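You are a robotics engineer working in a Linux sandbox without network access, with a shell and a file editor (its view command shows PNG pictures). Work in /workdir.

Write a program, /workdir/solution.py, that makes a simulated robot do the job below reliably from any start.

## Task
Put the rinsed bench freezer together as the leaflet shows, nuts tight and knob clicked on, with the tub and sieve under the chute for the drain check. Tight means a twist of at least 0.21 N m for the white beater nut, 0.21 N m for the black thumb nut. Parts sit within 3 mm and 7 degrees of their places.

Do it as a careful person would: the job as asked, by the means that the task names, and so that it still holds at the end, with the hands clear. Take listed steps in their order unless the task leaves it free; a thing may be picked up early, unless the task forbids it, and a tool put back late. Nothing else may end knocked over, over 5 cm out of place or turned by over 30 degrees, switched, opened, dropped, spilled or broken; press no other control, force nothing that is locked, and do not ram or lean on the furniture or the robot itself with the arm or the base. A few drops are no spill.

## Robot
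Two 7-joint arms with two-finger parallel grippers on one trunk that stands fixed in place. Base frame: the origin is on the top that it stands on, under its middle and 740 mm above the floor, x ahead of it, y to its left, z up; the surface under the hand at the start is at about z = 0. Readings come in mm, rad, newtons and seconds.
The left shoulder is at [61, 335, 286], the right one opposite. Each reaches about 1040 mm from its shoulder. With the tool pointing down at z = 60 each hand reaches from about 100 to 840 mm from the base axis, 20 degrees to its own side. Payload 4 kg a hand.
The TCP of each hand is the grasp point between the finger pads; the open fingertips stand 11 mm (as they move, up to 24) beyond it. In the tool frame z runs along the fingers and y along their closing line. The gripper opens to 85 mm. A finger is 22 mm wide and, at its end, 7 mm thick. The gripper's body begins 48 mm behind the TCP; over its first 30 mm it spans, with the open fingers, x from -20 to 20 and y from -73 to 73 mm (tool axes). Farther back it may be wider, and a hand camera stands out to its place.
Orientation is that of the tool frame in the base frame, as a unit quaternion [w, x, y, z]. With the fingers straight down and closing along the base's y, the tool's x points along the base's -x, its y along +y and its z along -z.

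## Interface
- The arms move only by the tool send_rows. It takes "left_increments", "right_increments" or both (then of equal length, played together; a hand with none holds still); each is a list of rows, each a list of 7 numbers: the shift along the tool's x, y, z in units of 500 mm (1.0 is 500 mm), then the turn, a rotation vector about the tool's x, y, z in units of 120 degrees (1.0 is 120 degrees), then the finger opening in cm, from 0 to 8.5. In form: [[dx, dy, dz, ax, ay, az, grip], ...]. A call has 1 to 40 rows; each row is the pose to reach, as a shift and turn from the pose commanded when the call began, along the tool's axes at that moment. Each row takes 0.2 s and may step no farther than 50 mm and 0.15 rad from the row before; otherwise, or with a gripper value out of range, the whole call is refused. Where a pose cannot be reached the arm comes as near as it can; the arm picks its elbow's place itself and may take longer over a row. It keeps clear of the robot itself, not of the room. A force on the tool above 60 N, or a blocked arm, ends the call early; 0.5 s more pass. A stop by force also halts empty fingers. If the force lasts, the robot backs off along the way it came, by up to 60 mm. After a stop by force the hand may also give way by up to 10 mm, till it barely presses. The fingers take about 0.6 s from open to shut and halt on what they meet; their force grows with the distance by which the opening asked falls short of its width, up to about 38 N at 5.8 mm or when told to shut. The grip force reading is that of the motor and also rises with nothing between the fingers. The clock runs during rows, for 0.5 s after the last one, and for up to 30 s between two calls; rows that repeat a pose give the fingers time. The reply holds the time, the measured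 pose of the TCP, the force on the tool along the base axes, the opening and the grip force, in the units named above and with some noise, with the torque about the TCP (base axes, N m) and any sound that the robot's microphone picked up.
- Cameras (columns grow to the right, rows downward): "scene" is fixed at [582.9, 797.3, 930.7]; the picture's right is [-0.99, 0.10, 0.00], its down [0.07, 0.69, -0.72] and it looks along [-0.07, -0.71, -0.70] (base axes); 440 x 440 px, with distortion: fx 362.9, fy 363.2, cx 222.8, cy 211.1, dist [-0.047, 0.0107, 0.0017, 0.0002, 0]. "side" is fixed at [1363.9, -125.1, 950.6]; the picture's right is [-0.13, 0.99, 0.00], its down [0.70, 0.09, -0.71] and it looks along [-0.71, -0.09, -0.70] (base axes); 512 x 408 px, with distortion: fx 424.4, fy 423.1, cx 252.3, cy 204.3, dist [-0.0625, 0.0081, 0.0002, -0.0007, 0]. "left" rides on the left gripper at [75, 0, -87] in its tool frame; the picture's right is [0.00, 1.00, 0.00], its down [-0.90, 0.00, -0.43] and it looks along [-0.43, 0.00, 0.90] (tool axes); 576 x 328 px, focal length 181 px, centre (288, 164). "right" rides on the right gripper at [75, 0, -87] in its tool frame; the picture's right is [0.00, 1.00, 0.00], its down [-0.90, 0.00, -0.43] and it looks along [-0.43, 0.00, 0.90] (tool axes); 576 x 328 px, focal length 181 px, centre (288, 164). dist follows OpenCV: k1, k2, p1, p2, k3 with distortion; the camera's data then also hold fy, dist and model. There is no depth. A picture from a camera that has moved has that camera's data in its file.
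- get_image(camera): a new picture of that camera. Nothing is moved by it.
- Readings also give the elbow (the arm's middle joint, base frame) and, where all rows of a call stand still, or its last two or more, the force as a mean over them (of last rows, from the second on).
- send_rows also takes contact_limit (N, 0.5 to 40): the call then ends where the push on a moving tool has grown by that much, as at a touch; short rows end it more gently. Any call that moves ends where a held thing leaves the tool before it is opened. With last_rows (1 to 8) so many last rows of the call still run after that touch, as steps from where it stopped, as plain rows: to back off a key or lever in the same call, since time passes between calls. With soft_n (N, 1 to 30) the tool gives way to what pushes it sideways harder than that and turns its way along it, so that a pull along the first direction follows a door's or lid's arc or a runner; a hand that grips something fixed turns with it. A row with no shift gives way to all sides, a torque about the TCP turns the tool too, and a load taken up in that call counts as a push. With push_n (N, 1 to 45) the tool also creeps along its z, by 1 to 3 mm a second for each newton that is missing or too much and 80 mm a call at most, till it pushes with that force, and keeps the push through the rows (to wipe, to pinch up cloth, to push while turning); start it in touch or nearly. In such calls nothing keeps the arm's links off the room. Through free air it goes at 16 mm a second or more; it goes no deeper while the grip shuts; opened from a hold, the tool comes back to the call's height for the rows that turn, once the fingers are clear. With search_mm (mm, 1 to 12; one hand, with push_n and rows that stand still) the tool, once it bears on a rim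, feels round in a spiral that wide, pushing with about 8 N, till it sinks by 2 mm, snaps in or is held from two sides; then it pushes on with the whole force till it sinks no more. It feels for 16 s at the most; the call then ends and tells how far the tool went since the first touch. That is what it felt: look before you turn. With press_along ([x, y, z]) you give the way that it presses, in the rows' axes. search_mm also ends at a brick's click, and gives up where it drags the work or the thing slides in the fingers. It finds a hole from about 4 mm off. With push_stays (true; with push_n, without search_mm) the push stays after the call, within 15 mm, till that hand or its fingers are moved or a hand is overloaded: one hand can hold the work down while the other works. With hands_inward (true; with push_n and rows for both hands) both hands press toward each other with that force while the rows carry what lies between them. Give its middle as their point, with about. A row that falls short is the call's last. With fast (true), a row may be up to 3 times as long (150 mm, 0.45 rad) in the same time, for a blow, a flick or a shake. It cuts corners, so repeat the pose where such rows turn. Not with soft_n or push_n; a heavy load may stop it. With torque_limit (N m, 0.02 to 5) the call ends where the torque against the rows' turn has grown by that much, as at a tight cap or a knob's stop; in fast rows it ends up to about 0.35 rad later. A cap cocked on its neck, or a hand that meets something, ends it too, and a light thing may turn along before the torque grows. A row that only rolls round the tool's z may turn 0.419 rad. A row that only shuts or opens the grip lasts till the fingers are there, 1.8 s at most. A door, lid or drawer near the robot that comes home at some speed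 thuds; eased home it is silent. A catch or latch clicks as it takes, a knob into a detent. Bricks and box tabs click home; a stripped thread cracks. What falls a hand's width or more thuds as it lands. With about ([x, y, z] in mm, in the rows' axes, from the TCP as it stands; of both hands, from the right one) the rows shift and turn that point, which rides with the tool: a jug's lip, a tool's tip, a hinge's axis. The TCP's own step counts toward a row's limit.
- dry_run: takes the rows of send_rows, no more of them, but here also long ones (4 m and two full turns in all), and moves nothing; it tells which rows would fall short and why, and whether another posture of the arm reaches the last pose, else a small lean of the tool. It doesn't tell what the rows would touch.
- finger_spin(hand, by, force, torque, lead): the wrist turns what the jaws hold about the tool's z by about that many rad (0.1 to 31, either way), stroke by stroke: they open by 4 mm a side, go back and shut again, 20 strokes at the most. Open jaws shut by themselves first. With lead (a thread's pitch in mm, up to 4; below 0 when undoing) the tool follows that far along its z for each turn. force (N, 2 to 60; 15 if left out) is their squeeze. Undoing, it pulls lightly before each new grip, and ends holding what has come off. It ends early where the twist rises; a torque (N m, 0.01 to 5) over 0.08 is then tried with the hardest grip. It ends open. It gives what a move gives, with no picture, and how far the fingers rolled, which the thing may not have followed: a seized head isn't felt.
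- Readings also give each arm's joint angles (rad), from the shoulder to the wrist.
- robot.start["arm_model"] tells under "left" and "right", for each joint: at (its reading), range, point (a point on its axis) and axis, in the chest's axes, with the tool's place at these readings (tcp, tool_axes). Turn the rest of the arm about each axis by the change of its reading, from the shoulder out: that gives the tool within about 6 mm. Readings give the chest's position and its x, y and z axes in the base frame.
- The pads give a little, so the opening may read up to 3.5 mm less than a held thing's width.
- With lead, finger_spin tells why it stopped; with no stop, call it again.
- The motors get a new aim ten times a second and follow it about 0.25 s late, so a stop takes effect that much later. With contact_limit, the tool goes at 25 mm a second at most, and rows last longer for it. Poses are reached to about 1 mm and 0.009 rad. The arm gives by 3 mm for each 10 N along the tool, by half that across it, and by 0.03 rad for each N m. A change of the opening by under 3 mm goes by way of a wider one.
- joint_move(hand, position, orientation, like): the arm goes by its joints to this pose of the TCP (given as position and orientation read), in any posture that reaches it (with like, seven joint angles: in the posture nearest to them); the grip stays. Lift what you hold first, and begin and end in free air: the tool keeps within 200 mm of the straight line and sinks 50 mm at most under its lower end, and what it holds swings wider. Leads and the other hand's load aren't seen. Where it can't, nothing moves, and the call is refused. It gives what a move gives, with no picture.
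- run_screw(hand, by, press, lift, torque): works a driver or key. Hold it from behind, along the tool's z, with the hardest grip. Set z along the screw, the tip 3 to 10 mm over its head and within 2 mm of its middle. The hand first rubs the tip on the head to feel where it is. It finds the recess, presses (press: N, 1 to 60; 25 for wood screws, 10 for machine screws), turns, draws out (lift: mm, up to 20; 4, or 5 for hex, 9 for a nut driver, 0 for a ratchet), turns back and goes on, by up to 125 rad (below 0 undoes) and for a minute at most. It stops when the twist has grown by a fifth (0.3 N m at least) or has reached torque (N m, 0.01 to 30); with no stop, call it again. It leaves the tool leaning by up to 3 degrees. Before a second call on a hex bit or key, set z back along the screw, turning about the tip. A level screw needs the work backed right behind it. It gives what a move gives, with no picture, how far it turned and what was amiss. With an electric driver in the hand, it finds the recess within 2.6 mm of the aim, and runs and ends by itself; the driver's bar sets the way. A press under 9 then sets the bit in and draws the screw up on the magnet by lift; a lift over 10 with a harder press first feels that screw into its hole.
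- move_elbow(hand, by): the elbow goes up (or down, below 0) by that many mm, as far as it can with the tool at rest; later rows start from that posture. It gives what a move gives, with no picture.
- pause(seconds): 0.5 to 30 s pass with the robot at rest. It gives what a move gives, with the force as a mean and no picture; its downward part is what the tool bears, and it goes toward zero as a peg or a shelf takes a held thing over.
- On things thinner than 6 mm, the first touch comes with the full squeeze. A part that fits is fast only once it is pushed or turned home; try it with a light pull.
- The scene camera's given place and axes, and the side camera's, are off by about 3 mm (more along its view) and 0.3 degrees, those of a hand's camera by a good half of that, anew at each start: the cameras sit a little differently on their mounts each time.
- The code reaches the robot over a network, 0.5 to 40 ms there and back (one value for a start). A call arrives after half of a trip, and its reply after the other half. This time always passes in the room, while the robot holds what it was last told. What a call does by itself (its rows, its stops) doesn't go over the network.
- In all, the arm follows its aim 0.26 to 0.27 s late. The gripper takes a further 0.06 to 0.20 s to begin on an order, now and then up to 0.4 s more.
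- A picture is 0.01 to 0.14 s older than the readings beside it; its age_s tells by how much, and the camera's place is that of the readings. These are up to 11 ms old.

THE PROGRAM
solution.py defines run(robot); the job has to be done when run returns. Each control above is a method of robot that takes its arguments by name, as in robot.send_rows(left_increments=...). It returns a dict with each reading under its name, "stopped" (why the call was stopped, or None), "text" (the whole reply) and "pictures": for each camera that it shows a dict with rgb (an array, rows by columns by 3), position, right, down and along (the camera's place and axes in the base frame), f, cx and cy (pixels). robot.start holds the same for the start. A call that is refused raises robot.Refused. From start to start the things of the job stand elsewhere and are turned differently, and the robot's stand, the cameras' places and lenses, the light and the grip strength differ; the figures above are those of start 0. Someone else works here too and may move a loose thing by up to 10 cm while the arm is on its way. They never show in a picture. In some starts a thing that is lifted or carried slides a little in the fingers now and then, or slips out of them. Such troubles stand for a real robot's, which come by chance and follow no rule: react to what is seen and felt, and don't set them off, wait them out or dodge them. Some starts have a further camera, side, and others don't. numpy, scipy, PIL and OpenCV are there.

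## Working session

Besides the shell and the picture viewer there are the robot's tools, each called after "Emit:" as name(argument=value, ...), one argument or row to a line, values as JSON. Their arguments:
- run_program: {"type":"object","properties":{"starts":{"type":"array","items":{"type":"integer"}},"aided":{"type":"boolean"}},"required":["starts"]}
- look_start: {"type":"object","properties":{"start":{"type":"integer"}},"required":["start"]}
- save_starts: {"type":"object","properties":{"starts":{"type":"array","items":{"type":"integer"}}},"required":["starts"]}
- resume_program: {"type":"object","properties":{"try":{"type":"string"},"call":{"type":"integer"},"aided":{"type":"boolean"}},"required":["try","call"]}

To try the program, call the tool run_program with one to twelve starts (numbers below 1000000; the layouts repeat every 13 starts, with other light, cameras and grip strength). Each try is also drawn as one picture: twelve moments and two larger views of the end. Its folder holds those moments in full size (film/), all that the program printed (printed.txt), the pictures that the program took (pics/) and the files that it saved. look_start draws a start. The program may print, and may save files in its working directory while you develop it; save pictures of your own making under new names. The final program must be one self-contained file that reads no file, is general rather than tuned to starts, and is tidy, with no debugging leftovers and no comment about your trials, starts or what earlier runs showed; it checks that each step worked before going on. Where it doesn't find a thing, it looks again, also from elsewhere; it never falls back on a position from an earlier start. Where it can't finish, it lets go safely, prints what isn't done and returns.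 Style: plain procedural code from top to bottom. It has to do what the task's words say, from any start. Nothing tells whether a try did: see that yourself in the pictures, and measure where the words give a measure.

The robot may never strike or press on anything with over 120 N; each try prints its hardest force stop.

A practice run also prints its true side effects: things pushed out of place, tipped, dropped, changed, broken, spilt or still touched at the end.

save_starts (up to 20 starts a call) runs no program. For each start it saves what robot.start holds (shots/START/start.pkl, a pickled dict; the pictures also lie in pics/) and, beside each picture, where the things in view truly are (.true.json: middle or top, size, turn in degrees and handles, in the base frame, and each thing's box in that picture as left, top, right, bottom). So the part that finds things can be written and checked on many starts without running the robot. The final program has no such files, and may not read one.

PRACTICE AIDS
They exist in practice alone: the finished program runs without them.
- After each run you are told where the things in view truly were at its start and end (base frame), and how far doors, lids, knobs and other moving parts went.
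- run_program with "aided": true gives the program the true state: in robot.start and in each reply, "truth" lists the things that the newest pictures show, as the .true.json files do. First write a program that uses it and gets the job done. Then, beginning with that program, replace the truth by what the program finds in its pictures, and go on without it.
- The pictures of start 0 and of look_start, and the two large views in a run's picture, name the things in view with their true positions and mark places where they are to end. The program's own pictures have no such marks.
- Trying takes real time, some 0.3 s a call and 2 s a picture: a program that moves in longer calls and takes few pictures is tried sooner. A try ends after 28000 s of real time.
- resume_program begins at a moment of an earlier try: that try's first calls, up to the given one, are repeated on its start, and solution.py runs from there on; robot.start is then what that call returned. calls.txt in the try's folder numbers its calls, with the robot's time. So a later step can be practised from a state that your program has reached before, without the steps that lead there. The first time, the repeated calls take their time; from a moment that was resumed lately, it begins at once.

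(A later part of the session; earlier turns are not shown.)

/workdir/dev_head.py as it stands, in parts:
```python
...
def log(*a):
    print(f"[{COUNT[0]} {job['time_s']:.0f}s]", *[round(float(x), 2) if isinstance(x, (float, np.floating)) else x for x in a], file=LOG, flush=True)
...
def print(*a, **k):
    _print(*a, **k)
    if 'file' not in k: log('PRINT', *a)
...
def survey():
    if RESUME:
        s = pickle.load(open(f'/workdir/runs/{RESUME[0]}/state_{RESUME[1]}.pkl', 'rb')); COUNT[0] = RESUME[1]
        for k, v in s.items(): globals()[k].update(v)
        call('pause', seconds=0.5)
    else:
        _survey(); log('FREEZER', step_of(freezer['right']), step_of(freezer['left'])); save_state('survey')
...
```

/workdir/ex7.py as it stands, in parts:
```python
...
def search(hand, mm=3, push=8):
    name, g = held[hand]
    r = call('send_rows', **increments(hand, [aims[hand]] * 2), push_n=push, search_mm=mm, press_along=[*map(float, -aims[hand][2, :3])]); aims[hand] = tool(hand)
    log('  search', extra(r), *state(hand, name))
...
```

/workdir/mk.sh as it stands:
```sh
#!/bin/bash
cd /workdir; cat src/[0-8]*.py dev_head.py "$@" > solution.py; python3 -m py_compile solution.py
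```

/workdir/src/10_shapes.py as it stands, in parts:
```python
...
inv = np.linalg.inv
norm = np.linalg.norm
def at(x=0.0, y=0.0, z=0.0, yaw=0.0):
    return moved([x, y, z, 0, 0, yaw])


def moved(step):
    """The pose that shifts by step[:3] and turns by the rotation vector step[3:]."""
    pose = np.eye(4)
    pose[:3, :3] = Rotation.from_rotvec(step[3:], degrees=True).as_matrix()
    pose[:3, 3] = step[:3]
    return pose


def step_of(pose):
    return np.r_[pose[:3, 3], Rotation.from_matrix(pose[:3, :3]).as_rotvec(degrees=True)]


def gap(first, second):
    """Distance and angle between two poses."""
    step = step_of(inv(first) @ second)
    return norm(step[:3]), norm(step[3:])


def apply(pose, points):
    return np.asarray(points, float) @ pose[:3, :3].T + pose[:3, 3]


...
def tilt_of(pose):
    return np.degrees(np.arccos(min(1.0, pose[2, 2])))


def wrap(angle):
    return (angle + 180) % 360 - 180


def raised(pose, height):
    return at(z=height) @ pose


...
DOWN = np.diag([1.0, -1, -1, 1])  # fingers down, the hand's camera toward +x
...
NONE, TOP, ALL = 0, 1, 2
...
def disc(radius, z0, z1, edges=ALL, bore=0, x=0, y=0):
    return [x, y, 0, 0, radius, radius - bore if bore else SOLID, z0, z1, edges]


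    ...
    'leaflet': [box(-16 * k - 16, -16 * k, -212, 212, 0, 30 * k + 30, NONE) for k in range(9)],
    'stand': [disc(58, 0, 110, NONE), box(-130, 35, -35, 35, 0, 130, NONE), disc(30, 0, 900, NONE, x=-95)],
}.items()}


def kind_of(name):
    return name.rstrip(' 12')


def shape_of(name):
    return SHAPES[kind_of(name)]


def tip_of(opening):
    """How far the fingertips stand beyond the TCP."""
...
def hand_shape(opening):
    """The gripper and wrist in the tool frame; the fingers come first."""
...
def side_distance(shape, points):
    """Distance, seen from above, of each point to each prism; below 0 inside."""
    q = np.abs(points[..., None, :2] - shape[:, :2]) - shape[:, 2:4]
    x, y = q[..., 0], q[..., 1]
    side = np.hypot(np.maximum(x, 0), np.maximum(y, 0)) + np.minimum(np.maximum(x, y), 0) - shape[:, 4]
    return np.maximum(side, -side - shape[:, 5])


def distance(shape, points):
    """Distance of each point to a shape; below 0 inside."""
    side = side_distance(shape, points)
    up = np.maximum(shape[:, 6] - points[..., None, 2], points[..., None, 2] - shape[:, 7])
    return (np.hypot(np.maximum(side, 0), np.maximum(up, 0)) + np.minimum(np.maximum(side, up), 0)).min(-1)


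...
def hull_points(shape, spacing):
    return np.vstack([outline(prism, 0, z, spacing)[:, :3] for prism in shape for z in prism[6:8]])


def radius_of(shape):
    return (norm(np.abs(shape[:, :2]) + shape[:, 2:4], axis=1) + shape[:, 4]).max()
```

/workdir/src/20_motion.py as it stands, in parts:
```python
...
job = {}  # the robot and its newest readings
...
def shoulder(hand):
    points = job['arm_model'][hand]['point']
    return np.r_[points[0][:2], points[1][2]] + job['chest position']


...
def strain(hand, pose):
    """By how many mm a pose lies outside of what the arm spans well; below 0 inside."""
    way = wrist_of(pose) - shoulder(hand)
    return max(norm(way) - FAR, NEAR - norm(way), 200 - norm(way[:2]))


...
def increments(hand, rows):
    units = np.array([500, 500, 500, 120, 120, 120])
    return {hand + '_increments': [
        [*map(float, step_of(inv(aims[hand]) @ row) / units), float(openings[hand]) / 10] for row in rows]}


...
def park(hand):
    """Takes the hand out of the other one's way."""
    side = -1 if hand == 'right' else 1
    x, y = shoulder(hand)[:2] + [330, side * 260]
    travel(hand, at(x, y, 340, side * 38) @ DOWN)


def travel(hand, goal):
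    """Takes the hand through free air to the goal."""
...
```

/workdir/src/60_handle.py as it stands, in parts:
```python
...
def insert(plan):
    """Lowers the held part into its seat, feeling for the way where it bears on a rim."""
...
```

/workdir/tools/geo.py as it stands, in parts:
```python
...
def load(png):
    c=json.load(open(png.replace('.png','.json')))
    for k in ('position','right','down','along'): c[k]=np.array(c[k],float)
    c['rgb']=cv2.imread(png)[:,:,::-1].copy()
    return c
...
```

Emit:
resume_program(
  try="015_start4",
  call=56,
)

```text
start 4: the program ran to its end; ended at 113 s after 227 calls; force stops 0; side effects: none; picture: runs/021_start4/film.png
truly, at the start (base frame, mm): shaft seal middle [564.0, -68.0, 6.0], turned -101.0 degrees; lid gasket middle [490.0, -303.0, 5.0], turned 135.0 degrees; small beater middle [590.0, -207.0, 26.0], turned -179.0 degrees; scraper middle [815.0, -254.0, 41.0], turned 140.0 degrees; scraper middle [774.0, -220.0, 41.0], turned 140.0 degrees; barrel lid middle [707.0, -437.0, 12.0], turned 43.0 degrees; feed hopper middle [183.0, -79.0, 29.0], turned -81.0 degrees; finger guard middle [143.0, 377.0, 11.0], turned 109.0 degrees; hopper cover middle [114.0, 108.0, 13.0], turned -167.0 degrees; outlet gate middle [725.0, -179.0, 58.0], turned 140.0 degrees; drip pan middle [387.0, 103.0, 10.0], turned 133.0 degrees; drain tub middle [298.0, 212.0, 27.0], turned 128.0 degrees; small sieve middle [252.0, 47.0, 18.0], turned 136.0 degrees; outlet chute middle [186.0, 183.0, 14.0], turned 134.0 degrees; white beater nut middle [632.0, -63.0, 9.0], turned 51.0 degrees; black thumb nut middle [195.0, 326.0, 9.0], turned -66.0 degrees
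truly, at the end (base frame, mm): shaft seal middle [564.0, -68.0, 6.0], turned -101.0 degrees; lid gasket middle [490.0, -303.0, 5.0], turned 135.0 degrees; small beater middle [590.0, -207.0, 26.0], turned -179.0 degrees; scraper middle [815.0, -254.0, 41.0], turned 140.0 degrees; scraper middle [774.0, -220.0, 41.0], turned 140.0 degrees; barrel lid middle [707.0, -437.0, 12.0], turned 43.0 degrees; feed hopper middle [183.0, -79.0, 29.0], turned -81.0 degrees; finger guard middle [143.0, 377.0, 11.0], turned 109.0 degrees; hopper cover middle [114.0, 108.0, 13.0], turned -167.0 degrees; outlet gate middle [725.0, -179.0, 58.0], turned 140.0 degrees; drip pan middle [387.0, 103.0, 10.0], turned 133.0 degrees; drain tub middle [298.0, 212.0, 27.0], turned 128.0 degrees; small sieve middle [252.0, 47.0, 18.0], turned 136.0 degrees; outlet chute middle [186.0, 183.0, 14.0], turned 134.0 degrees; white beater nut middle [632.0, -63.0, 9.0], turned 51.0 degrees; black thumb nut middle [195.0, 326.0, 9.0], turned -66.0 degrees
roll 0 columns x=-120..160 step 40
{'stopped': None, 'text': "right hand would fall short: row 1, 2, 3 (row 1: the arm would meet the robot's body; short by 94.0 mm and 0.244 rad; no clear posture reaches the last pose from here; it does with the tool turned by [-0.122, 0.227, 0.0] rad about the base axes)", 'pictures': {}}
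  40   B   B   B   B   B   B   o   o 
  80   o   o   o   o   o   o   o   o 
 120   o   o   o   o   o   o   o   o 
 160   o   o   o   o   o   o   o   o 
{'stopped': None, 'text': 'right hand would fall short: row 1, 2, 3 (row 1: the arm would meet the other arm; short by 72.0 mm and 0.14 rad; another posture of the arm reaches the last pose)', 'pictures': {}}
 200   o   o   o   A   A   A   A   o 
 240   o   A   A   A   A   A   A   o 
 280   A   A   A   A   A   A   A   A 
roll 90 columns x=-120..160 step 40
  40   B   B   B   B   B   o   o   o 
  80   B   B   B   B   B   o   o   o 
 120   o   o   o   o   o   o   o   o 
 160   o   o   o   o   o   o   o   o 
 200   o   o   o   o   A   A   o   o 
 240   o   o   A   A   A   A   A   A 
 280   A   A   A   A   A   A   A   A 
roll -90 columns x=-120..160 step 40
  40   B   B   B   B   B   o   o   o 
  80   B   B   B   B   B   o   o   o 
 120   B   o   o   o   o   o   o   o 
 160   o   o   o   o   o   o   o   o 
 200   o   o   o   o   A   A   o   o 
 240   o   o   A   A   A   A   A   o 
 280   A   A   A   A   A   A   A   A 
roll 150 columns x=-120..160 step 40
  40   B   B   B   B   B   o   o   o 
  80   B   B   B   B   B   o   o   o 
 120   B   B   B   o   o   o   o   o 
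 160   B   B   B   o   o   o   o   o 
 200   B   B   B   o   o   o   o   o 
 240   B   B   A   A   A   A   A   o 
 280   A   A   A   A   A   A   A   A
```

```bash
cd /workdir && cat > ex8.py <<'EOF'
RESUME = ('015_start4', 56)
import re
def run(robot):
    job.update(robot.start, robot=robot)
    survey()
    hand='left'
    park('right')
    for head in (20,-100):
      travel(hand, at(*shoulder(hand)[:2],200,head)@at(300)@DOWN)
      for roll in (0,90,170):
        print('head',head,'roll',roll,'columns r=70..270 step 20')
        for lean in (0,10,20,30,40):
          line=''
          for r in range(70,271,20):
            P=at(*shoulder(hand)[:2],27,head)@at(r)@moved([0,0,0,0,lean,0])@at(yaw=roll)@DOWN
            t=robot.dry_run(**increments(hand,[raised(P,120),raised(P,50),P]))['text']
            m=re.search(r'short: row ([0-9, ]+)',t)
            line+=' '+('A' if 'other arm' in t else 'B' if 'body' in t else 'S' if 'itself' in t else 'x' if 'short by' in t else 'o')+(m[1].replace(', ','').strip() if m else '')+('.' if strain(hand,P)>0 else ''); line+=' '*(-len(line)%7)
            if (lean,r,roll)==(20,90,0): print(t)
          print(f'{lean:4d}',line)
EOF
./mk.sh ex8.py
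```

```text
(no output)
```

Emit:
resume_program(
  try="015_start4",
  call=56,
)

```text
start 4: the program crashed; ended at 114 s after 175 calls; force stops 0; side effects: none; picture: runs/022_start4/film.png
truly, at the start (base frame, mm): shaft seal middle [564.0, -68.0, 6.0], turned -101.0 degrees; lid gasket middle [490.0, -303.0, 5.0], turned 135.0 degrees; small beater middle [590.0, -207.0, 26.0], turned -179.0 degrees; scraper middle [815.0, -254.0, 41.0], turned 140.0 degrees; scraper middle [774.0, -220.0, 41.0], turned 140.0 degrees; barrel lid middle [707.0, -437.0, 12.0], turned 43.0 degrees; feed hopper middle [183.0, -79.0, 29.0], turned -81.0 degrees; finger guard middle [143.0, 377.0, 11.0], turned 109.0 degrees; hopper cover middle [114.0, 108.0, 13.0], turned -167.0 degrees; outlet gate middle [725.0, -179.0, 58.0], turned 140.0 degrees; drip pan middle [387.0, 103.0, 10.0], turned 133.0 degrees; drain tub middle [298.0, 212.0, 27.0], turned 128.0 degrees; small sieve middle [252.0, 47.0, 18.0], turned 136.0 degrees; outlet chute middle [186.0, 183.0, 14.0], turned 134.0 degrees; white beater nut middle [632.0, -63.0, 9.0], turned 51.0 degrees; black thumb nut middle [195.0, 326.0, 9.0], turned -66.0 degrees
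truly, at the end (base frame, mm): shaft seal middle [564.0, -68.0, 6.0], turned -101.0 degrees; lid gasket middle [490.0, -303.0, 5.0], turned 135.0 degrees; small beater middle [590.0, -207.0, 26.0], turned -179.0 degrees; scraper middle [815.0, -254.0, 41.0], turned 140.0 degrees; scraper middle [774.0, -220.0, 41.0], turned 140.0 degrees; barrel lid middle [707.0, -437.0, 12.0], turned 43.0 degrees; feed hopper middle [183.0, -79.0, 29.0], turned -81.0 degrees; finger guard middle [143.0, 377.0, 11.0], turned 109.0 degrees; hopper cover middle [114.0, 108.0, 13.0], turned -167.0 degrees; outlet gate middle [725.0, -179.0, 58.0], turned 140.0 degrees; drip pan middle [387.0, 103.0, 10.0], turned 133.0 degrees; drain tub middle [298.0, 212.0, 27.0], turned 128.0 degrees; small sieve middle [252.0, 47.0, 18.0], turned 136.0 degrees; outlet chute middle [186.0, 183.0, 14.0], turned 134.0 degrees; white beater nut middle [632.0, -63.0, 9.0], turned 51.0 degrees; black thumb nut middle [195.0, 326.0, 9.0], turned -66.0 degrees
head 20 roll 0 columns r=70..270 step 20
   0  x123.  x123.  x123.  x123.  x123.  x23.   x23.   x3.    o.     o.     o.    
  10  x123.  x123.  x123.  x23.   x23.   o.     o.     o.     o      o      o     
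left hand would fall short: row 2, 3 (row 2: joint 4 at its end (1 is at the shoulder); short by 54.0 mm and 0.0 rad; no clear posture reaches the last pose from here; it does with the tool turned by [-0.227, 0.122, 0.07] rad about the base axes)
  20  x123.  x23.   x23.   o.     o.     o      o      o      o      o      o     
  30  x23.   o.     o.     o      o      o      o      o      o      o      o     
  40  o.     o      o      o      o      o      o      o      o      o      o     
head 20 roll 90 columns r=70..270 step 20
   0  x123.  x123.  x123.  x123.  x123.  x23.   x23.   x23.   o.     o.     o.    
  10  B123.  B123.  B123.  x23.   x23.   x3.    o.     o.     o      o      o     
  20  B123.  B123.  B23.   o.     o.     o      o      o      o      o      o     
  30  B123.  B123.  o.     o      o      o      o      o      o      o      o     
  40  B123.  B123   o      o      o      o      o      o      o      o      o     
head 20 roll 170 columns r=70..270 step 20
   0  x123.  x123.  x123.  x123.  B123.  x23.   x23.   x23.   x3.    o.     o.    
  10  B123.  B123.  B123.  x23.   x23.   x3.    o.     o.     o      o      o     
  20  B123.  B123.  x23.   x3.    o.     o      o      o      o      o      o     
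  30  B123.  B23.   o.     o      o      o      o      o      o      o      o     
  40  B23.   o      o      o      o      o      o      o      o      o      o     
Traceback (most recent call last):
  File "solution.py", line 1415, in run
    travel(hand, at(*shoulder(hand)[:2],200,head)@at(300)@DOWN)
    ~~~~~~^^^^^^^^^^^^^^^^^^^^^^^^^^^^^^^^^^^^^^^^^^^^^^^^^^^^^
  File "solution.py", line 426, in travel
    raise Trouble(f'the {hand} hand does not get to {goal[:3, 3].round()}')
<run_path>.Trouble: the left hand does not get to [  8.  34. 200.]
```

```bash
cd /workdir && cat > tools/ins.py <<'EOF'
import re,glob,sys,collections
pat=sys.argv[1]
res=collections.defaultdict(list)
for f in sorted(glob.glob(f'/workdir/runs/{pat}/log.txt')):
    run=f.split('/')[-2].split('start')[1]; name=None; seq=[]
    def flush():
        if name and seq: res[name.rstrip(' 12')].append((run,seq[:]))
    for l in open(f):
        m=re.search(r'PICK (.*?) (right|left)',l)
        if m: flush(); name=m[1]; seq=[]
        m=re.search(r'\. (glide|press)<insert.*load \[\s*(\S+)\s+(\S+)\s+(\S+?)\s*\] t(\d+)(.*)',l)
        if m and (m[1]=='press' or 'stopped' in m[6]): seq.append((m[1][0],float(m[2]),float(m[3]),float(m[4])))
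    flush()
for k,v in res.items():
    ok=[s[0][3] for r,s in v if len(s)==1]
    print(k,'direct',len(ok),'z',min(ok,default=0),max(ok,default=0))
    for r,s in v:
        if len(s)>1: print('    ',r,' '.join(f'{a}({x:.1f},{y:.1f},{z:.1f})' for a,x,y,z in s[:4]))
EOF
python3 tools/ins.py '01[45]_*' | cut -c1-130 | awk '!/^     8 / || c++<2'
```

```text
gasket direct 13 z 171.0 172.7
seal direct 7 z 93.5 100.4
     14 g(-0.4,-0.2,103.9) p(-0.0,0.6,93.5)
     2 g(1.2,0.4,103.6) p(0.5,0.4,93.8)
     20 g(-0.9,1.1,144.5) p(-0.2,0.8,94.6)
     4 g(-0.5,0.7,142.1) p(0.5,0.9,94.5)
     6 g(0.7,1.4,145.7) p(-0.9,-0.6,94.7)
     8 g(0.1,-0.1,104.3) p(-0.8,0.5,94.6)
beater direct 7 z 97.7 98.2
     11 g(-0.9,-0.3,102.8) p(-0.1,-0.9,98.0)
     14 g(-0.0,1.1,117.8) p(-0.2,0.4,97.6)
     20 g(-0.1,-1.8,137.4) p(-0.6,-1.1,98.0)
     4 g(-0.1,0.7,112.4) p(-0.3,0.5,98.1)
     8 g(-0.4,0.5,117.7) p(0.1,0.6,101.0)
     9 g(0.1,-0.1,115.9) p(-0.4,0.3,97.9)
scraper direct 18 z 100.3 103.7
     3 g(0.5,47.4,136.5) p(-1.7,49.5,100.4)
     14 g(2.5,-47.8,137.6) p(-0.3,-46.2,100.8)
     18 g(1.0,48.3,141.0) p(-1.2,48.1,104.3)
     2 g(-0.2,-48.2,133.2) p(-1.0,-47.4,100.8)
     2 g(1.2,46.1,137.5) p(-1.4,48.2,101.2)
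     20 g(-1.5,49.3,137.3) p(-0.5,48.1,100.9)
     4 g(0.4,-47.2,133.8) p(2.4,-46.9,100.9)
white nut direct 8 z 154.9 156.0
     11 g(-0.2,0.1,161.0) p(-0.0,0.9,154.3)
     14 g(0.7,1.1,159.1) p(0.9,1.2,158.9) g(0.8,1.2,158.9) p(1.0,1.0,158.7)
     16 g(0.2,-0.4,161.1) p(-0.5,0.2,155.0)
     20 g(1.3,0.5,161.0) p(0.9,1.1,154.8)
lid direct 11 z 177.7 180.0
black nut direct 18 z 190.8 193.0
     0 g(20.0,-90.8,198.4) p(19.8,-90.2,190.8)
     3 g(21.5,-91.1,198.9) p(19.8,-91.0,191.2)
     16 g(19.8,90.4,198.6) p(19.4,91.1,191.2)
     20 g(19.7,-91.2,199.2) p(19.9,-90.5,191.5)
hopper direct 10 z 185.9 186.8
guard direct 10 z 217.7 218.9
cover direct 10 z 237.8 240.8
gate direct 4 z 89.8 90.2
     3 g(113.3,0.2,149.1) p(113.6,0.1,89.9)
     11 g(114.7,0.1,150.3) p(115.9,-1.7,148.5) g(113.6,-0.9,148.7) p(114.6,-4.1,145.5)
     16 g(112.3,-0.5,150.2) p(112.0,0.8,148.9) g(111.5,1.1,149.2) p(111.9,3.5,148.0)
     18 g(113.5,-0.3,149.9) p(113.3,0.7,89.7)
     2 g(111.6,0.5,150.2) p(113.7,1.5,90.4)
knob direct 7 z 177.7 178.5
pan direct 7 z 3.8 4.5
tub direct 5 z 8.6 9.5
     2 g(192.4,-0.6,12.7) p(193.7,1.1,8.6)
sieve direct 4 z 34.9 35.3
chute direct 4 z 71.6 72.6
```

```bash
cd /workdir && cat > tools/fits.py <<'EOF'
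import re,glob,sys,collections,numpy as np
np.set_printoptions(precision=1,suppress=True,linewidth=200)
pat,what=sys.argv[1:3]
res=collections.defaultdict(list)
for f in sorted(glob.glob(f'/workdir/runs/{pat}/log.txt')):
    for l in open(f):
        m=re.search(r'FIT (.*?) ('+what+r')\S* \[(.*?)\] (\S+)(?: TRUE-est \[(.*?)\])?',l)
        if m: res[m[1].rstrip(' 12')].append([*map(float,m[3].split()),float(m[4])]+([*map(float,m[5].split())] if m[5] else [0,0,0]))
for k,v in res.items():
    v=np.array(v); t=v[:,7:]; t=t[np.abs(t).max(1)<30]
    print(f'{k:10s} n={len(v):2d} q',np.sort(v[:,6])[:4].round(2).tolist(),'med',np.median(v[:,6]).round(2),'mean',v[:,:6].mean(0),'max',np.abs(v[:,:6]).max(0),'true: mean',t.mean(0),'max',np.abs(t).max(0) if len(t) else '')
EOF
python3 tools/fits.py '01[45]_*' inspect; echo; python3 tools/fits.py '01[45]_*' 'settle<pick'; grep -h "glide<insert" runs/01[45]_*/log.txt | grep -E "load \[ *11[1-5]\.[0-9]* +\S+ +(89|90)\." | sed 's/.*load//' | cut -c1-24
```

```text
gasket     n=13 q [0.55, 0.77, 0.79, 0.8] med 0.82 mean [ 0.4  0.4 -0.4 -0.2  0.3  0. ] max [1.3 2.6 2.2 0.6 2.2 0. ] true: mean [-0.1 -0.3  0.5] max [1.4 1.4 3. ]
seal       n=13 q [0.48, 0.48, 0.48, 0.55] med 0.6 mean [-1.  -0.4 -0.9 -0.   0.5  0. ] max [1.7 1.2 1.5 0.1 0.7 0. ] true: mean [-0.5  0.2  0. ] max [1.  0.9 0. ]
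beater     n=13 q [0.63, 0.65, 0.67, 0.78] med 0.8 mean [-0.  -0.2  0.3  0.2  0.1 -0.3] max [0.8 1.1 1.  0.9 0.5 1.3] true: mean [-0.3  0.3  0. ] max [1.  0.9 0. ]
scraper    n=26 q [0.49, 0.53, 0.57, 0.58] med 0.76 mean [ 0.1  0.1  0.5 -0.1 -0.1  0. ] max [1.4 1.4 0.9 1.  0.4 2.8] true: mean [-0.1  0.4  0.2] max [1.2 2.  0.3]
white nut  n=12 q [0.56, 0.6, 0.63, 0.64] med 0.7 mean [-0.9  0.1  0.5  0.   0.4  0. ] max [1.4 0.3 1.4 0.2 0.8 0. ] true: mean [-0.6  0.2  1. ] max [1.3 0.9 1. ]
lid        n=12 q [0.24, 0.4, 0.45, 0.47] med 0.5 mean [ 0.1 -0.1 -0.3  0.  -0.1  0.2] max [0.7 3.5 3.3 1.9 1.3 2.3] true: mean [0.3 0.4 0. ] max [10.   1.2  0. ]
black nut  n=23 q [0.49, 0.52, 0.52, 0.55] med 0.62 mean [-1.1  0.1 -1.   0.  -0.4  0. ] max [1.7 0.7 2.  0.4 0.7 0. ] true: mean [-0.2  0.1  1.4] max [0.9 1.7 1.4]
hopper     n=10 q [0.45, 0.61, 0.66, 0.7] med 0.73 mean [0.4 0.1 0.3 0.3 0.3 0. ] max [2.1 1.5 1.5 0.9 0.6 0. ] true: mean [0.8 0.2 0. ] max [1.5 1.2 0. ]
guard      n=10 q [0.6, 0.68, 0.75, 0.77] med 0.77 mean [-0.2 -0.7 -0.7 -0.3 -0.2  0. ] max [1.4 2.6 1.3 0.5 1.1 0. ] true: mean [ 0.1 -0.3  0. ] max [1.2 2.2 0. ]
cover      n=10 q [0.75, 0.79, 0.79, 0.8] med 0.82 mean [-0.1 -0.1 -0.7 -0.1  0.5  0. ] max [1.9 1.2 1.4 0.3 0.7 0. ] true: mean [0.5 0.2 0. ] max [3.5 1.  0. ]
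gate       n= 7 q [0.52, 0.7, 0.73, 0.74] med 0.74 mean [0.2 0.1 0.1 0.3 0.  0.2] max [0.7 1.2 0.4 0.7 0.1 1. ] true: mean [0.1 0.4 0. ] max [0.4 1.3 0. ]
knob       n= 7 q [0.57, 0.59, 0.62, 0.65] med 0.65 mean [ 0.9 -0.2  0.4  0.4 -0.5  0. ] max [1.3 0.7 0.9 0.6 1.1 0. ] true: mean [0. 0. 0.] max [0. 0. 0.]
pan        n= 7 q [0.56, 0.67, 0.7, 0.73] med 0.73 mean [-0.2 -0.1  0.4  0.  -0.1  0.3] max [0.9 0.8 0.5 0.2 0.6 0.4] true: mean [-0.  -0.1  0. ] max [1.3 1.  0. ]
tub        n= 6 q [0.6, 0.76, 0.76, 0.82] med 0.79 mean [ 1.   1.1  1.  -0.2 -0.1  0. ] max [2.3 2.1 1.3 0.7 0.2 0. ] true: mean [ 0.8 -0.5  0.4] max [2.2 1.5 0.5]
sieve      n= 4 q [0.66, 0.7, 0.83, 0.84] med 0.76 mean [-0.4 -0.6  0.8  0.2  0.1  0.3] max [0.9 1.4 0.9 0.2 0.6 0.8] true: mean [-0.1 -0.5  0.5] max [1.2 0.9 0.5]
chute      n= 4 q [0.73, 0.76, 0.76, 0.79] med 0.76 mean [ 0.2 -0.2  1.5  1.   0.2  0.2] max [0.4 0.7 1.6 1.3 0.4 0.5] true: mean [-1.2 -0.   0.2] max [1.7 0.7 0.2]

gasket     n=24 q [0.63, 0.65, 0.65, 0.66] med 0.81 mean [ 0.1 -0.2  0.   0.   0.   0. ] max [0.8 1.2 0.  0.  0.  0. ] true: mean [ 0.2 -0.1  0. ] max [1.2 1.1 0. ]
seal       n=14 q [0.52, 0.62, 0.62, 0.72] med 0.76 mean [0.1 0.2 0.  0.  0.  0. ] max [0.7 1.5 0.  0.  0.  0. ] true: mean [-0.6  0.2  0. ] max [1.6 0.9 0. ]
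beater     n=24 q [0.11, 0.53, 0.54, 0.56] med 0.74 mean [-0.4 -0.2  0.   0.   0.   0.2] max [8.5 5.9 0.  0.  0.  2.9] true: mean [ 0.3 -0.1  0.2] max [17.6  6.8  1. ]
scraper    n=26 q [0.47, 0.56, 0.62, 0.69] med 0.79 mean [-0.2 -0.2  0.   0.   0.  -0.2] max [0.9 2.7 0.  0.  0.  5.8] true: mean [-0.4  0.3 -0.3] max [2.  2.6 0.3]
white nut  n=19 q [0.61, 0.62, 0.62, 0.64] med 0.68 mean [0.2 0.3 0.  0.  0.  0. ] max [0.7 0.9 0.  0.  0.  0. ] true: mean [-0.7  0.4  0. ] max [1.6 1.4 0. ]
lid        n=17 q [0.06, 0.1, 0.41, 0.44] med 0.51 mean [ 0.3  0.7  0.   0.   0.  -0.1] max [9.4 5.7 0.  0.  0.  3.1] true: mean [-0.3  0.3  0. ] max [1.  1.1 0. ]
black nut  n=34 q [0.57, 0.61, 0.68, 0.68] med 0.78 mean [ 0.1 -0.1  0.   0.   0.   0. ] max [1.3 1.4 0.  0.  0.  0. ] true: mean [-0.5  0.1  0. ] max [1.5 0.9 0. ]
hopper     n=17 q [0.78, 0.81, 0.86, 0.86] med 0.89 mean [-0.1 -0.   0.   0.   0.   0. ] max [1.6 1.1 0.  0.  0.  0. ] true: mean [-0.2  0.3  0. ] max [1.1 0.9 0. ]
guard      n=10 q [0.79, 0.79, 0.82, 0.83] med 0.86 mean [ 0.1 -0.5  0.   0.   0.   0. ] max [1.3 1.3 0.  0.  0.  0. ] true: mean [-0.5  0.1  0. ] max [1.2 1.4 0. ]
cover      n=10 q [0.85, 0.89, 0.91, 0.91] med 0.92 mean [ 0.  -0.3  0.   0.   0.   0. ] max [1.6 1.  0.  0.  0.  0. ] true: mean [-0.3  0.3  0. ] max [1.5 1.2 0. ]
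gate       n=28 q [0.31, 0.32, 0.34, 0.34] med 0.48 mean [-0.2 -0.7  0.   0.   0.  -0. ] max [ 6.4 10.6  0.   0.   0.   2.5] true: mean [ 2.1 -0.5  0. ] max [10.1  3.4  0. ]
knob       n= 7 q [0.64, 0.69, 0.75, 0.8] med 0.8 mean [ 0.4 -0.3  0.   0.   0.   0. ] max [1.3 1.1 0.  0.  0.  0. ] true: mean [0. 0. 0.] max [0. 0. 0.]
pan        n= 7 q [0.76, 0.85, 0.88, 0.91] med 0.91 mean [ 0.2  0.1  0.   0.   0.  -0.2] max [1.1 0.9 0.  0.  0.  0.5] true: mean [-0.3  0.6  0. ] max [1. 1. 0.]
tub        n= 7 q [0.03, 0.62, 0.67, 0.67] med 0.67 mean [-0.1  0.8  0.   0.   0.   0. ] max [0.3 5.1 0.  0.  0.  0. ] true: mean [-0.8  0.6  0.4] max [1.3 1.2 0.4]
sieve      n=12 q [0.75, 0.75, 0.75, 0.76] med 0.77 mean [-0.  -0.2  0.   0.   0.   0. ] max [1.2 0.7 0.  0.  0.  0.5] true: mean [-0.9  0.1  0.5] max [1.4 0.7 0.5]
chute      n= 5 q [0.72, 0.75, 0.75, 0.78] med 0.75 mean [-0.4 -0.3  0.   0.   0.  -0. ] max [0.9 1.1 0.  0.  0.  0.5] true: mean [-0.4  0.   0.1] max [1.6 0.7 0.1]
 [113.3  -0.2  89.8] t0 
 [113.   1.  90.] t0 sto
 [114.4   1.   90.1] t0 
 [113.3  -0.5  90.2] t0 
```

```bash
cd /workdir && cp -r src src_v1 && python3 - <<'EOF'
import re
def sub(path, old, new, count=1):
    s=open(path).read(); assert old in s, (path, old[:60]); open(path,'w').write(s.replace(old,new,count))
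p='src/10_shapes.py'
sub(p,"""disc(30, 0, 900, NONE, x=-95)],
}.items()}
""","""disc(30, 0, 900, NONE, x=-95)],
    'own base': [disc(64, 0, 350, NONE)],
    'other base': [disc(95, 0, 350, NONE)],
}.items()}
PARTS = ['gasket', 'seal', 'beater', 'scraper 1', 'scraper 2', 'white nut', 'lid', 'black nut 1', 'black nut 2',
         'hopper', 'guard', 'cover', 'gate', 'knob', 'pan', 'tub', 'sieve', 'chute']  # in the leaflet's order
# kind: the turn after which a thing that is not round looks the same
PERIODS = {'freezer': 360, 'leaflet': 360, 'rack': 360, 'scraper': 360, 'lid': 360, 'sieve': 360,
           'chute': 360, 'beater': 180, 'gate': 180, 'pan': 180}
# kind: the turns about its x by which it lies toppled
TOPPLED = {'scraper': (87, -87), 'gate': (87.7,), 'seal': (90,), 'white nut': (90,), 'black nut': (90,),
           'knob': (90,), 'hopper': (90,)}
""")
sub(p,"""def radius_of(shape):
    return (norm(np.abs(shape[:, :2]) + shape[:, 2:4], axis=1) + shape[:, 4]).max()
""","""def radius_of(shape):
    return (norm(np.abs(shape[:, :2]) + shape[:, 2:4], axis=1) + shape[:, 4]).max()


def bounds(shape, pose):
    \"\"\"The lowest and the highest corner of the box round a shape in this pose.\"\"\"
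    points = apply(pose, hull_points(shape, 3))
    return points.min(0), points.max(0)


def crown(name, pose):
    \"\"\"The point over a thing's middle at the height of its top.\"\"\"
    low, high = bounds(shape_of(name), pose)
    return np.r_[(low + high)[:2] / 2 if toppled(pose) else pose[:2, 3], high[2]]


def toppled(pose):
    return tilt_of(pose) > 45


def rests_of(name):
    \"\"\"The poses in which a thing lies toppled on the table, with its middle over the origin.\"\"\"
    rests = [moved([0, 0, 0, turn, 0, 0]) for turn in TOPPLED.get(kind_of(name), ())]
    for rest in rests:
        low, high = bounds(shape_of(name), rest)
        rest[:3, 3] = -np.r_[(low + high)[:2] / 2, low[2]]
    return rests
""")
sub(p,"np.degrees(np.arccos(min(1.0, pose[2, 2])))","np.degrees(np.arccos(np.clip(pose[2, 2], -1, 1)))")
EOF
cat > src/20_motion.py <<'EOF'
# ---------------------------------------------------------------- the arms

HANDS = ('right', 'left')
OPEN = 85.0
CAMERA = (75, 0, -87)  # its place in the tool frame
WRIST = 310.0  # from the TCP back to the wrist's bend
NEAR, FAR = 262.0, 724.0  # what the arm spans well from shoulder to wrist
STRAY = 100.0  # how far someone else may have moved a loose thing

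job = {}  # the robot, its newest readings and the state of the work
aims = {}  # hand: the commanded pose
openings = {}  # hand: the commanded opening
places = {}  # thing: its pose, for all that are not in a hand
held = {}  # hand: the thing in it and that thing's pose in the tool frame
fitted = {}  # part: the plan by which it came into its seat


class Trouble(Exception):
    """A step went wrong."""


class OutOfReach(Trouble):
    """An arm does not get where it should."""


def call(control, **arguments):
    reply = getattr(job['robot'], control)(**arguments)
    job.update(reply)
    job['snapped'] = job.get('snapped') or 'snap' in reply['text']
    return reply


def tool(hand):
    w, x, y, z = job[hand + '_orientation']
    pose = at(*job[hand + '_position'])
    pose[:3, :3] = Rotation.from_quat([x, y, z, w]).as_matrix()
    return pose


def width(hand):
    return job[hand + '_width']


def other_than(hand):
    return HANDS[hand == 'right']


def shoulder(hand):
    points = job['arm_model'][hand]['point']
    return np.r_[points[0][:2], points[1][2]] + job['chest position']


def bases(hand):
    """The feet of the arms, which this hand has to keep clear of."""
    return {'own base': at(*shoulder(hand)[:2]), 'other base': at(*shoulder(other_than(hand))[:2])}


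def heading(hand, point):
    way = np.asarray(point)[:2] - shoulder(hand)[:2]
    return np.degrees(np.arctan2(way[1], way[0]))


def wrist_of(pose):
    return apply(pose, [0, 0, -WRIST])


def roll_of(hand, pose):
    """How far the camera's side of the hand is turned from the arm's heading."""
    return wrap(np.degrees(np.arctan2(pose[0, 1], -pose[1, 1])) - heading(hand, wrist_of(pose)))


def strain(hand, pose):
    """By how many mm a pose lies outside of what the arm spans well; below 0 inside."""
    way = wrist_of(pose) - shoulder(hand)
    return max(norm(way) - FAR, NEAR - norm(way), 200 - norm(way[:2]))


def within_reach(hand, pose):
    """The pose, leaned about the TCP as far as the arm needs to get there."""
    way = wrist_of(pose) - shoulder(hand)
    axis = np.array([way[1], -way[0], 0]) / norm(way[:2]) * (1 if norm(way[:2]) > 350 else -1)
    pose = pose.copy()
    for _ in range(45):
        if strain(hand, pose) <= 0:
            break
        pose[:3, :3] = moved(np.r_[0, 0, 0, axis])[:3, :3] @ pose[:3, :3]
    return pose


def plain_posture(hand, pose):
    """Joint angles for a pose, with the elbow straight over the line to the wrist."""
    way = wrist_of(pose) - shoulder(hand)
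    upper, lower, span = 421.0, 314.0, np.clip(norm(way), 250, 733)
    elbow = np.pi - np.arccos((upper ** 2 + lower ** 2 - span ** 2) / (2 * upper * lower))
    lift = np.arctan2(norm(way[:2]), way[2]) - np.arcsin(lower * np.sin(elbow) / span)
    head = np.arctan2(way[1], way[0])
    wrist = Rotation.from_euler('ZY', [head, lift + elbow]).as_matrix().T @ pose[:3, :3]
    sign = 1 if hand == 'right' else -1
    return np.degrees([sign * head, lift, 0, elbow, -sign * np.arctan2(wrist[1, 2], wrist[0, 2]),
                       np.arccos(np.clip(wrist[2, 2], -1, 1)), sign * np.arctan2(wrist[2, 1], wrist[2, 0])])


def rows_along(start, poses, step):
    """Poses one row apart that lead from start through the given ones."""
    rows = []
    for pose in poses:
        change = step_of(inv(start) @ pose)
        count = int(max(norm(change[:3]) / step, norm(change[3:]) / 8.4)) + 1
        rows += [start @ moved(change * k / count) for k in range(1, count + 1)]
        start = pose
    return rows


def increments(hand, rows):
    units = np.array([500, 500, 500, 120, 120, 120])
    return {hand + '_increments': [
        [*map(float, step_of(inv(aims[hand]) @ row) / units), float(openings[hand]) / 10] for row in rows]}


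def move(hand, *poses, step=48.0, **options):
    """Goes through the poses in straight lines. Returns why it ended early, or None."""
    rows = rows_along(aims[hand], poses, step)
    for first in range(0, len(rows), 40):
        batch = rows[first:first + 40]
        reply = call('send_rows', **increments(hand, batch), **options)
        ended = reply['stopped'] or ('out of reach' if 'out of reach' in reply['text'] else None)
        off, turned = gap(tool(hand), batch[-1])
        aims[hand] = tool(hand) if ended or off > 2.5 or turned > 1 else batch[-1]
        if ended:
            return ended
    return None


def set_fingers(hand, opening):
    openings[hand] = float(np.clip(opening, 0, OPEN))
    call('send_rows', **increments(hand, [aims[hand]]))


def straighten(hand, pose):
    """Brings the arm to a pose in free air by its joints, in the plain posture."""
    x, y, z, w = map(float, Rotation.from_matrix(pose[:3, :3]).as_quat())
    try:
        call('joint_move', hand=hand, position=[*map(float, pose[:3, 3])], orientation=[w, x, y, z],
             like=[*map(float, np.radians(plain_posture(hand, pose)))])
    except job['robot'].Refused as refusal:
        print(f'The {hand} arm keeps its posture: {refusal}')
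    aims[hand] = tool(hand)


def body_points(hand):
    """Points on the hand and on what it holds, in the tool frame."""
    points = hull_points(hand_shape(width(hand) if hand in held else openings[hand]), 16)
    if hand in held:
        name, grip = held[hand]
        points = np.vstack([points, apply(grip, hull_points(shape_of(name), 12))])
    return points


def clearance(points, things):
    """The least distance of the points to the things, as far as it is under 15 mm."""
    least = 15.0
    for name, pose in things.items():
        shape, local = shape_of(name), apply(inv(pose), points)
        local = local[(norm(local[:, :2], axis=1) < radius_of(shape) + 15) & (local[:, 2] < shape[:, 7].max() + 15)]
        if len(local):
            least = min(least, distance(shape, local).min())
    return least


def lift_needed(points, margin):
    """How far points must rise to pass with this margin over the table and all on it, even if it was moved."""
    lift = margin - points[:, 2].min()
    for name, pose in places.items():
        if not toppled(pose):
            shape, local = shape_of(name), apply(inv(pose), points)
            around = margin + STRAY * (name in PARTS and name not in fitted and pose[2, 3] < 50)
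            local = local[norm(local[:, :2], axis=1) < radius_of(shape) + around]
            over = side_distance(shape, local) < around
            if over.any():
                lift = max(lift, (shape[:, 7] - local[:, 2:])[over].max() + margin)
    return lift


def route(hand, goal, margin=16.0):
    """Poses that swing the hand round its shoulder to the goal, or as near over it as is safe."""
    centre = shoulder(hand)
    ends, leans = [], []
    for pose in (aims[hand], goal):
        yaw = heading(hand, wrist_of(pose)) + roll_of(hand, pose)
        ends.append([norm(pose[:2, 3] - centre[:2]), heading(hand, pose[:3, 3]), pose[2, 3], yaw])
        leans.append(step_of(inv(at(*pose[:3, 3], yaw) @ DOWN) @ pose))
    first, last = np.array(ends)
    change = np.abs(last - first)
    length = np.hypot(change[0], np.radians(change[1]) * max(first[0], last[0]))
    count = int(max(np.hypot(length, change[2]) / 40, np.hypot(change[3], norm(leans[1] - leans[0])) / 7.5)) + 1
    points = body_points(hand)
    poses, lifts = [], []
    for share in np.linspace(0, 1, 2 * count + 1):
        radius, head, z, yaw = first + (last - first) * share
        x, y = centre[:2] + radius * np.array([np.cos(np.radians(head)), np.sin(np.radians(head))])
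        poses.append(at(x, y, z, yaw) @ DOWN @ moved(leans[0] + (leans[1] - leans[0]) * share))
        lifts.append(max(0, lift_needed(apply(within_reach(hand, poses[-1]), points), margin)))
    heights = np.array([pose[2, 3] for pose in poses]) + lifts
    apart = np.abs(np.subtract.outer(range(len(poses)), range(len(poses))))
    heights = (heights - 12 * np.maximum(apart - 2, 0)).max(1)
    heights = np.r_[heights[::2], poses[-1][2, 3] + lifts[-1]]
    poses = [within_reach(hand, raised(pose, z - pose[2, 3])) for pose, z in zip(poses[::2] + poses[-1:], heights)]
    return [pose for pose, before in zip(poses, [aims[hand]] + poses) if max(gap(pose, before)) > 0.5]


def park(hand):
    """Takes the hand out of the other one's way."""
    side = -1 if hand == 'right' else 1
    x, y = shoulder(hand)[:2] + [330, side * 260]
    travel(hand, at(x, y, 340, side * 38) @ DOWN)


def travel(hand, goal):
    """Takes the hand through free air to the goal, or as near over it as is safe."""
    other = other_than(hand)
    side = -1 if other == 'right' else 1
    if side * (tool(other)[1, 3] - goal[1, 3]) < 330 and side * tool(other)[1, 3] < 500:
        park(other)
    for _ in range(3):
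        poses = route(hand, goal)
        ended = move(hand, *poses)
        if ended not in (None, 'out of reach'):
            raise Trouble(f'the {hand} hand was stopped on its way: {ended}')
        if not ended and abs(job[hand + '_joint angles'][2]) < 0.9:
            return
        lift = lift_needed(apply(tool(hand), body_points(hand)), 60)
        if lift > 0:
            move(hand, within_reach(hand, raised(aims[hand], lift)))
        straighten(hand, within_reach(hand, aims[hand]))
    if move(hand, *route(hand, goal)):
        raise OutOfReach(f'the {hand} hand does not get to {goal[:3, 3].round()}')


EOF
cat > /tmp/a.py <<'EOF'
import sys; sys.path.insert(0,'/workdir/tools')
from meta import *
job.update(pickle.load(open('/workdir/shots/0/start.pkl','rb')))
def fk(hand,q):
    m=job['arm_model'][hand]; T=np.eye(4)
    for a,p,ax,qq in zip(m['at'],m['point'],m['axis'],q):
        T=T@at(*p)@moved(np.r_[0,0,0,np.array(ax)*np.degrees(qq-a)])@at(*-np.array(p))
    P=at(*m['tcp']); P[:3,:3]=np.array(m['tool_axes']).T
    return at(*job['chest position'])@T@P
for hand in HANDS:
    for P in (at(400,-100,60,30)@DOWN, at(400,-100,60,70)@DOWN@moved([0,0,0,0,40,0]), at(300,100,60,-100)@DOWN@moved([0,0,0,0,-40,0])):
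        q=plain_posture(hand,P); print(hand,q.round(),round(roll_of(hand,P)),np.round(gap(fk(hand,np.radians(q)),P),1))
EOF
python3 /tmp/a.py
```

```text
right [ 34.  35.   0. 112.   0.  33.  -4.] -4 [1.4 0. ]
right [   9.   39.    0.  139. -117.   39.  178.] 61 [0.5 0. ]
right [  49.   40.    0.  133. -143.   34.   -7.] -149 [0.6 0. ]
left [ 52.  47.   0.  83.   0.  50. -82.] 82 [1.3 0. ]
left [  66.   69.    0.   47.   26.   94. -142.] 136 [1.5 0. ]
left [ 64.  48.   0. 101.  24.  67.  19.] -36 [1.5 0. ]
```

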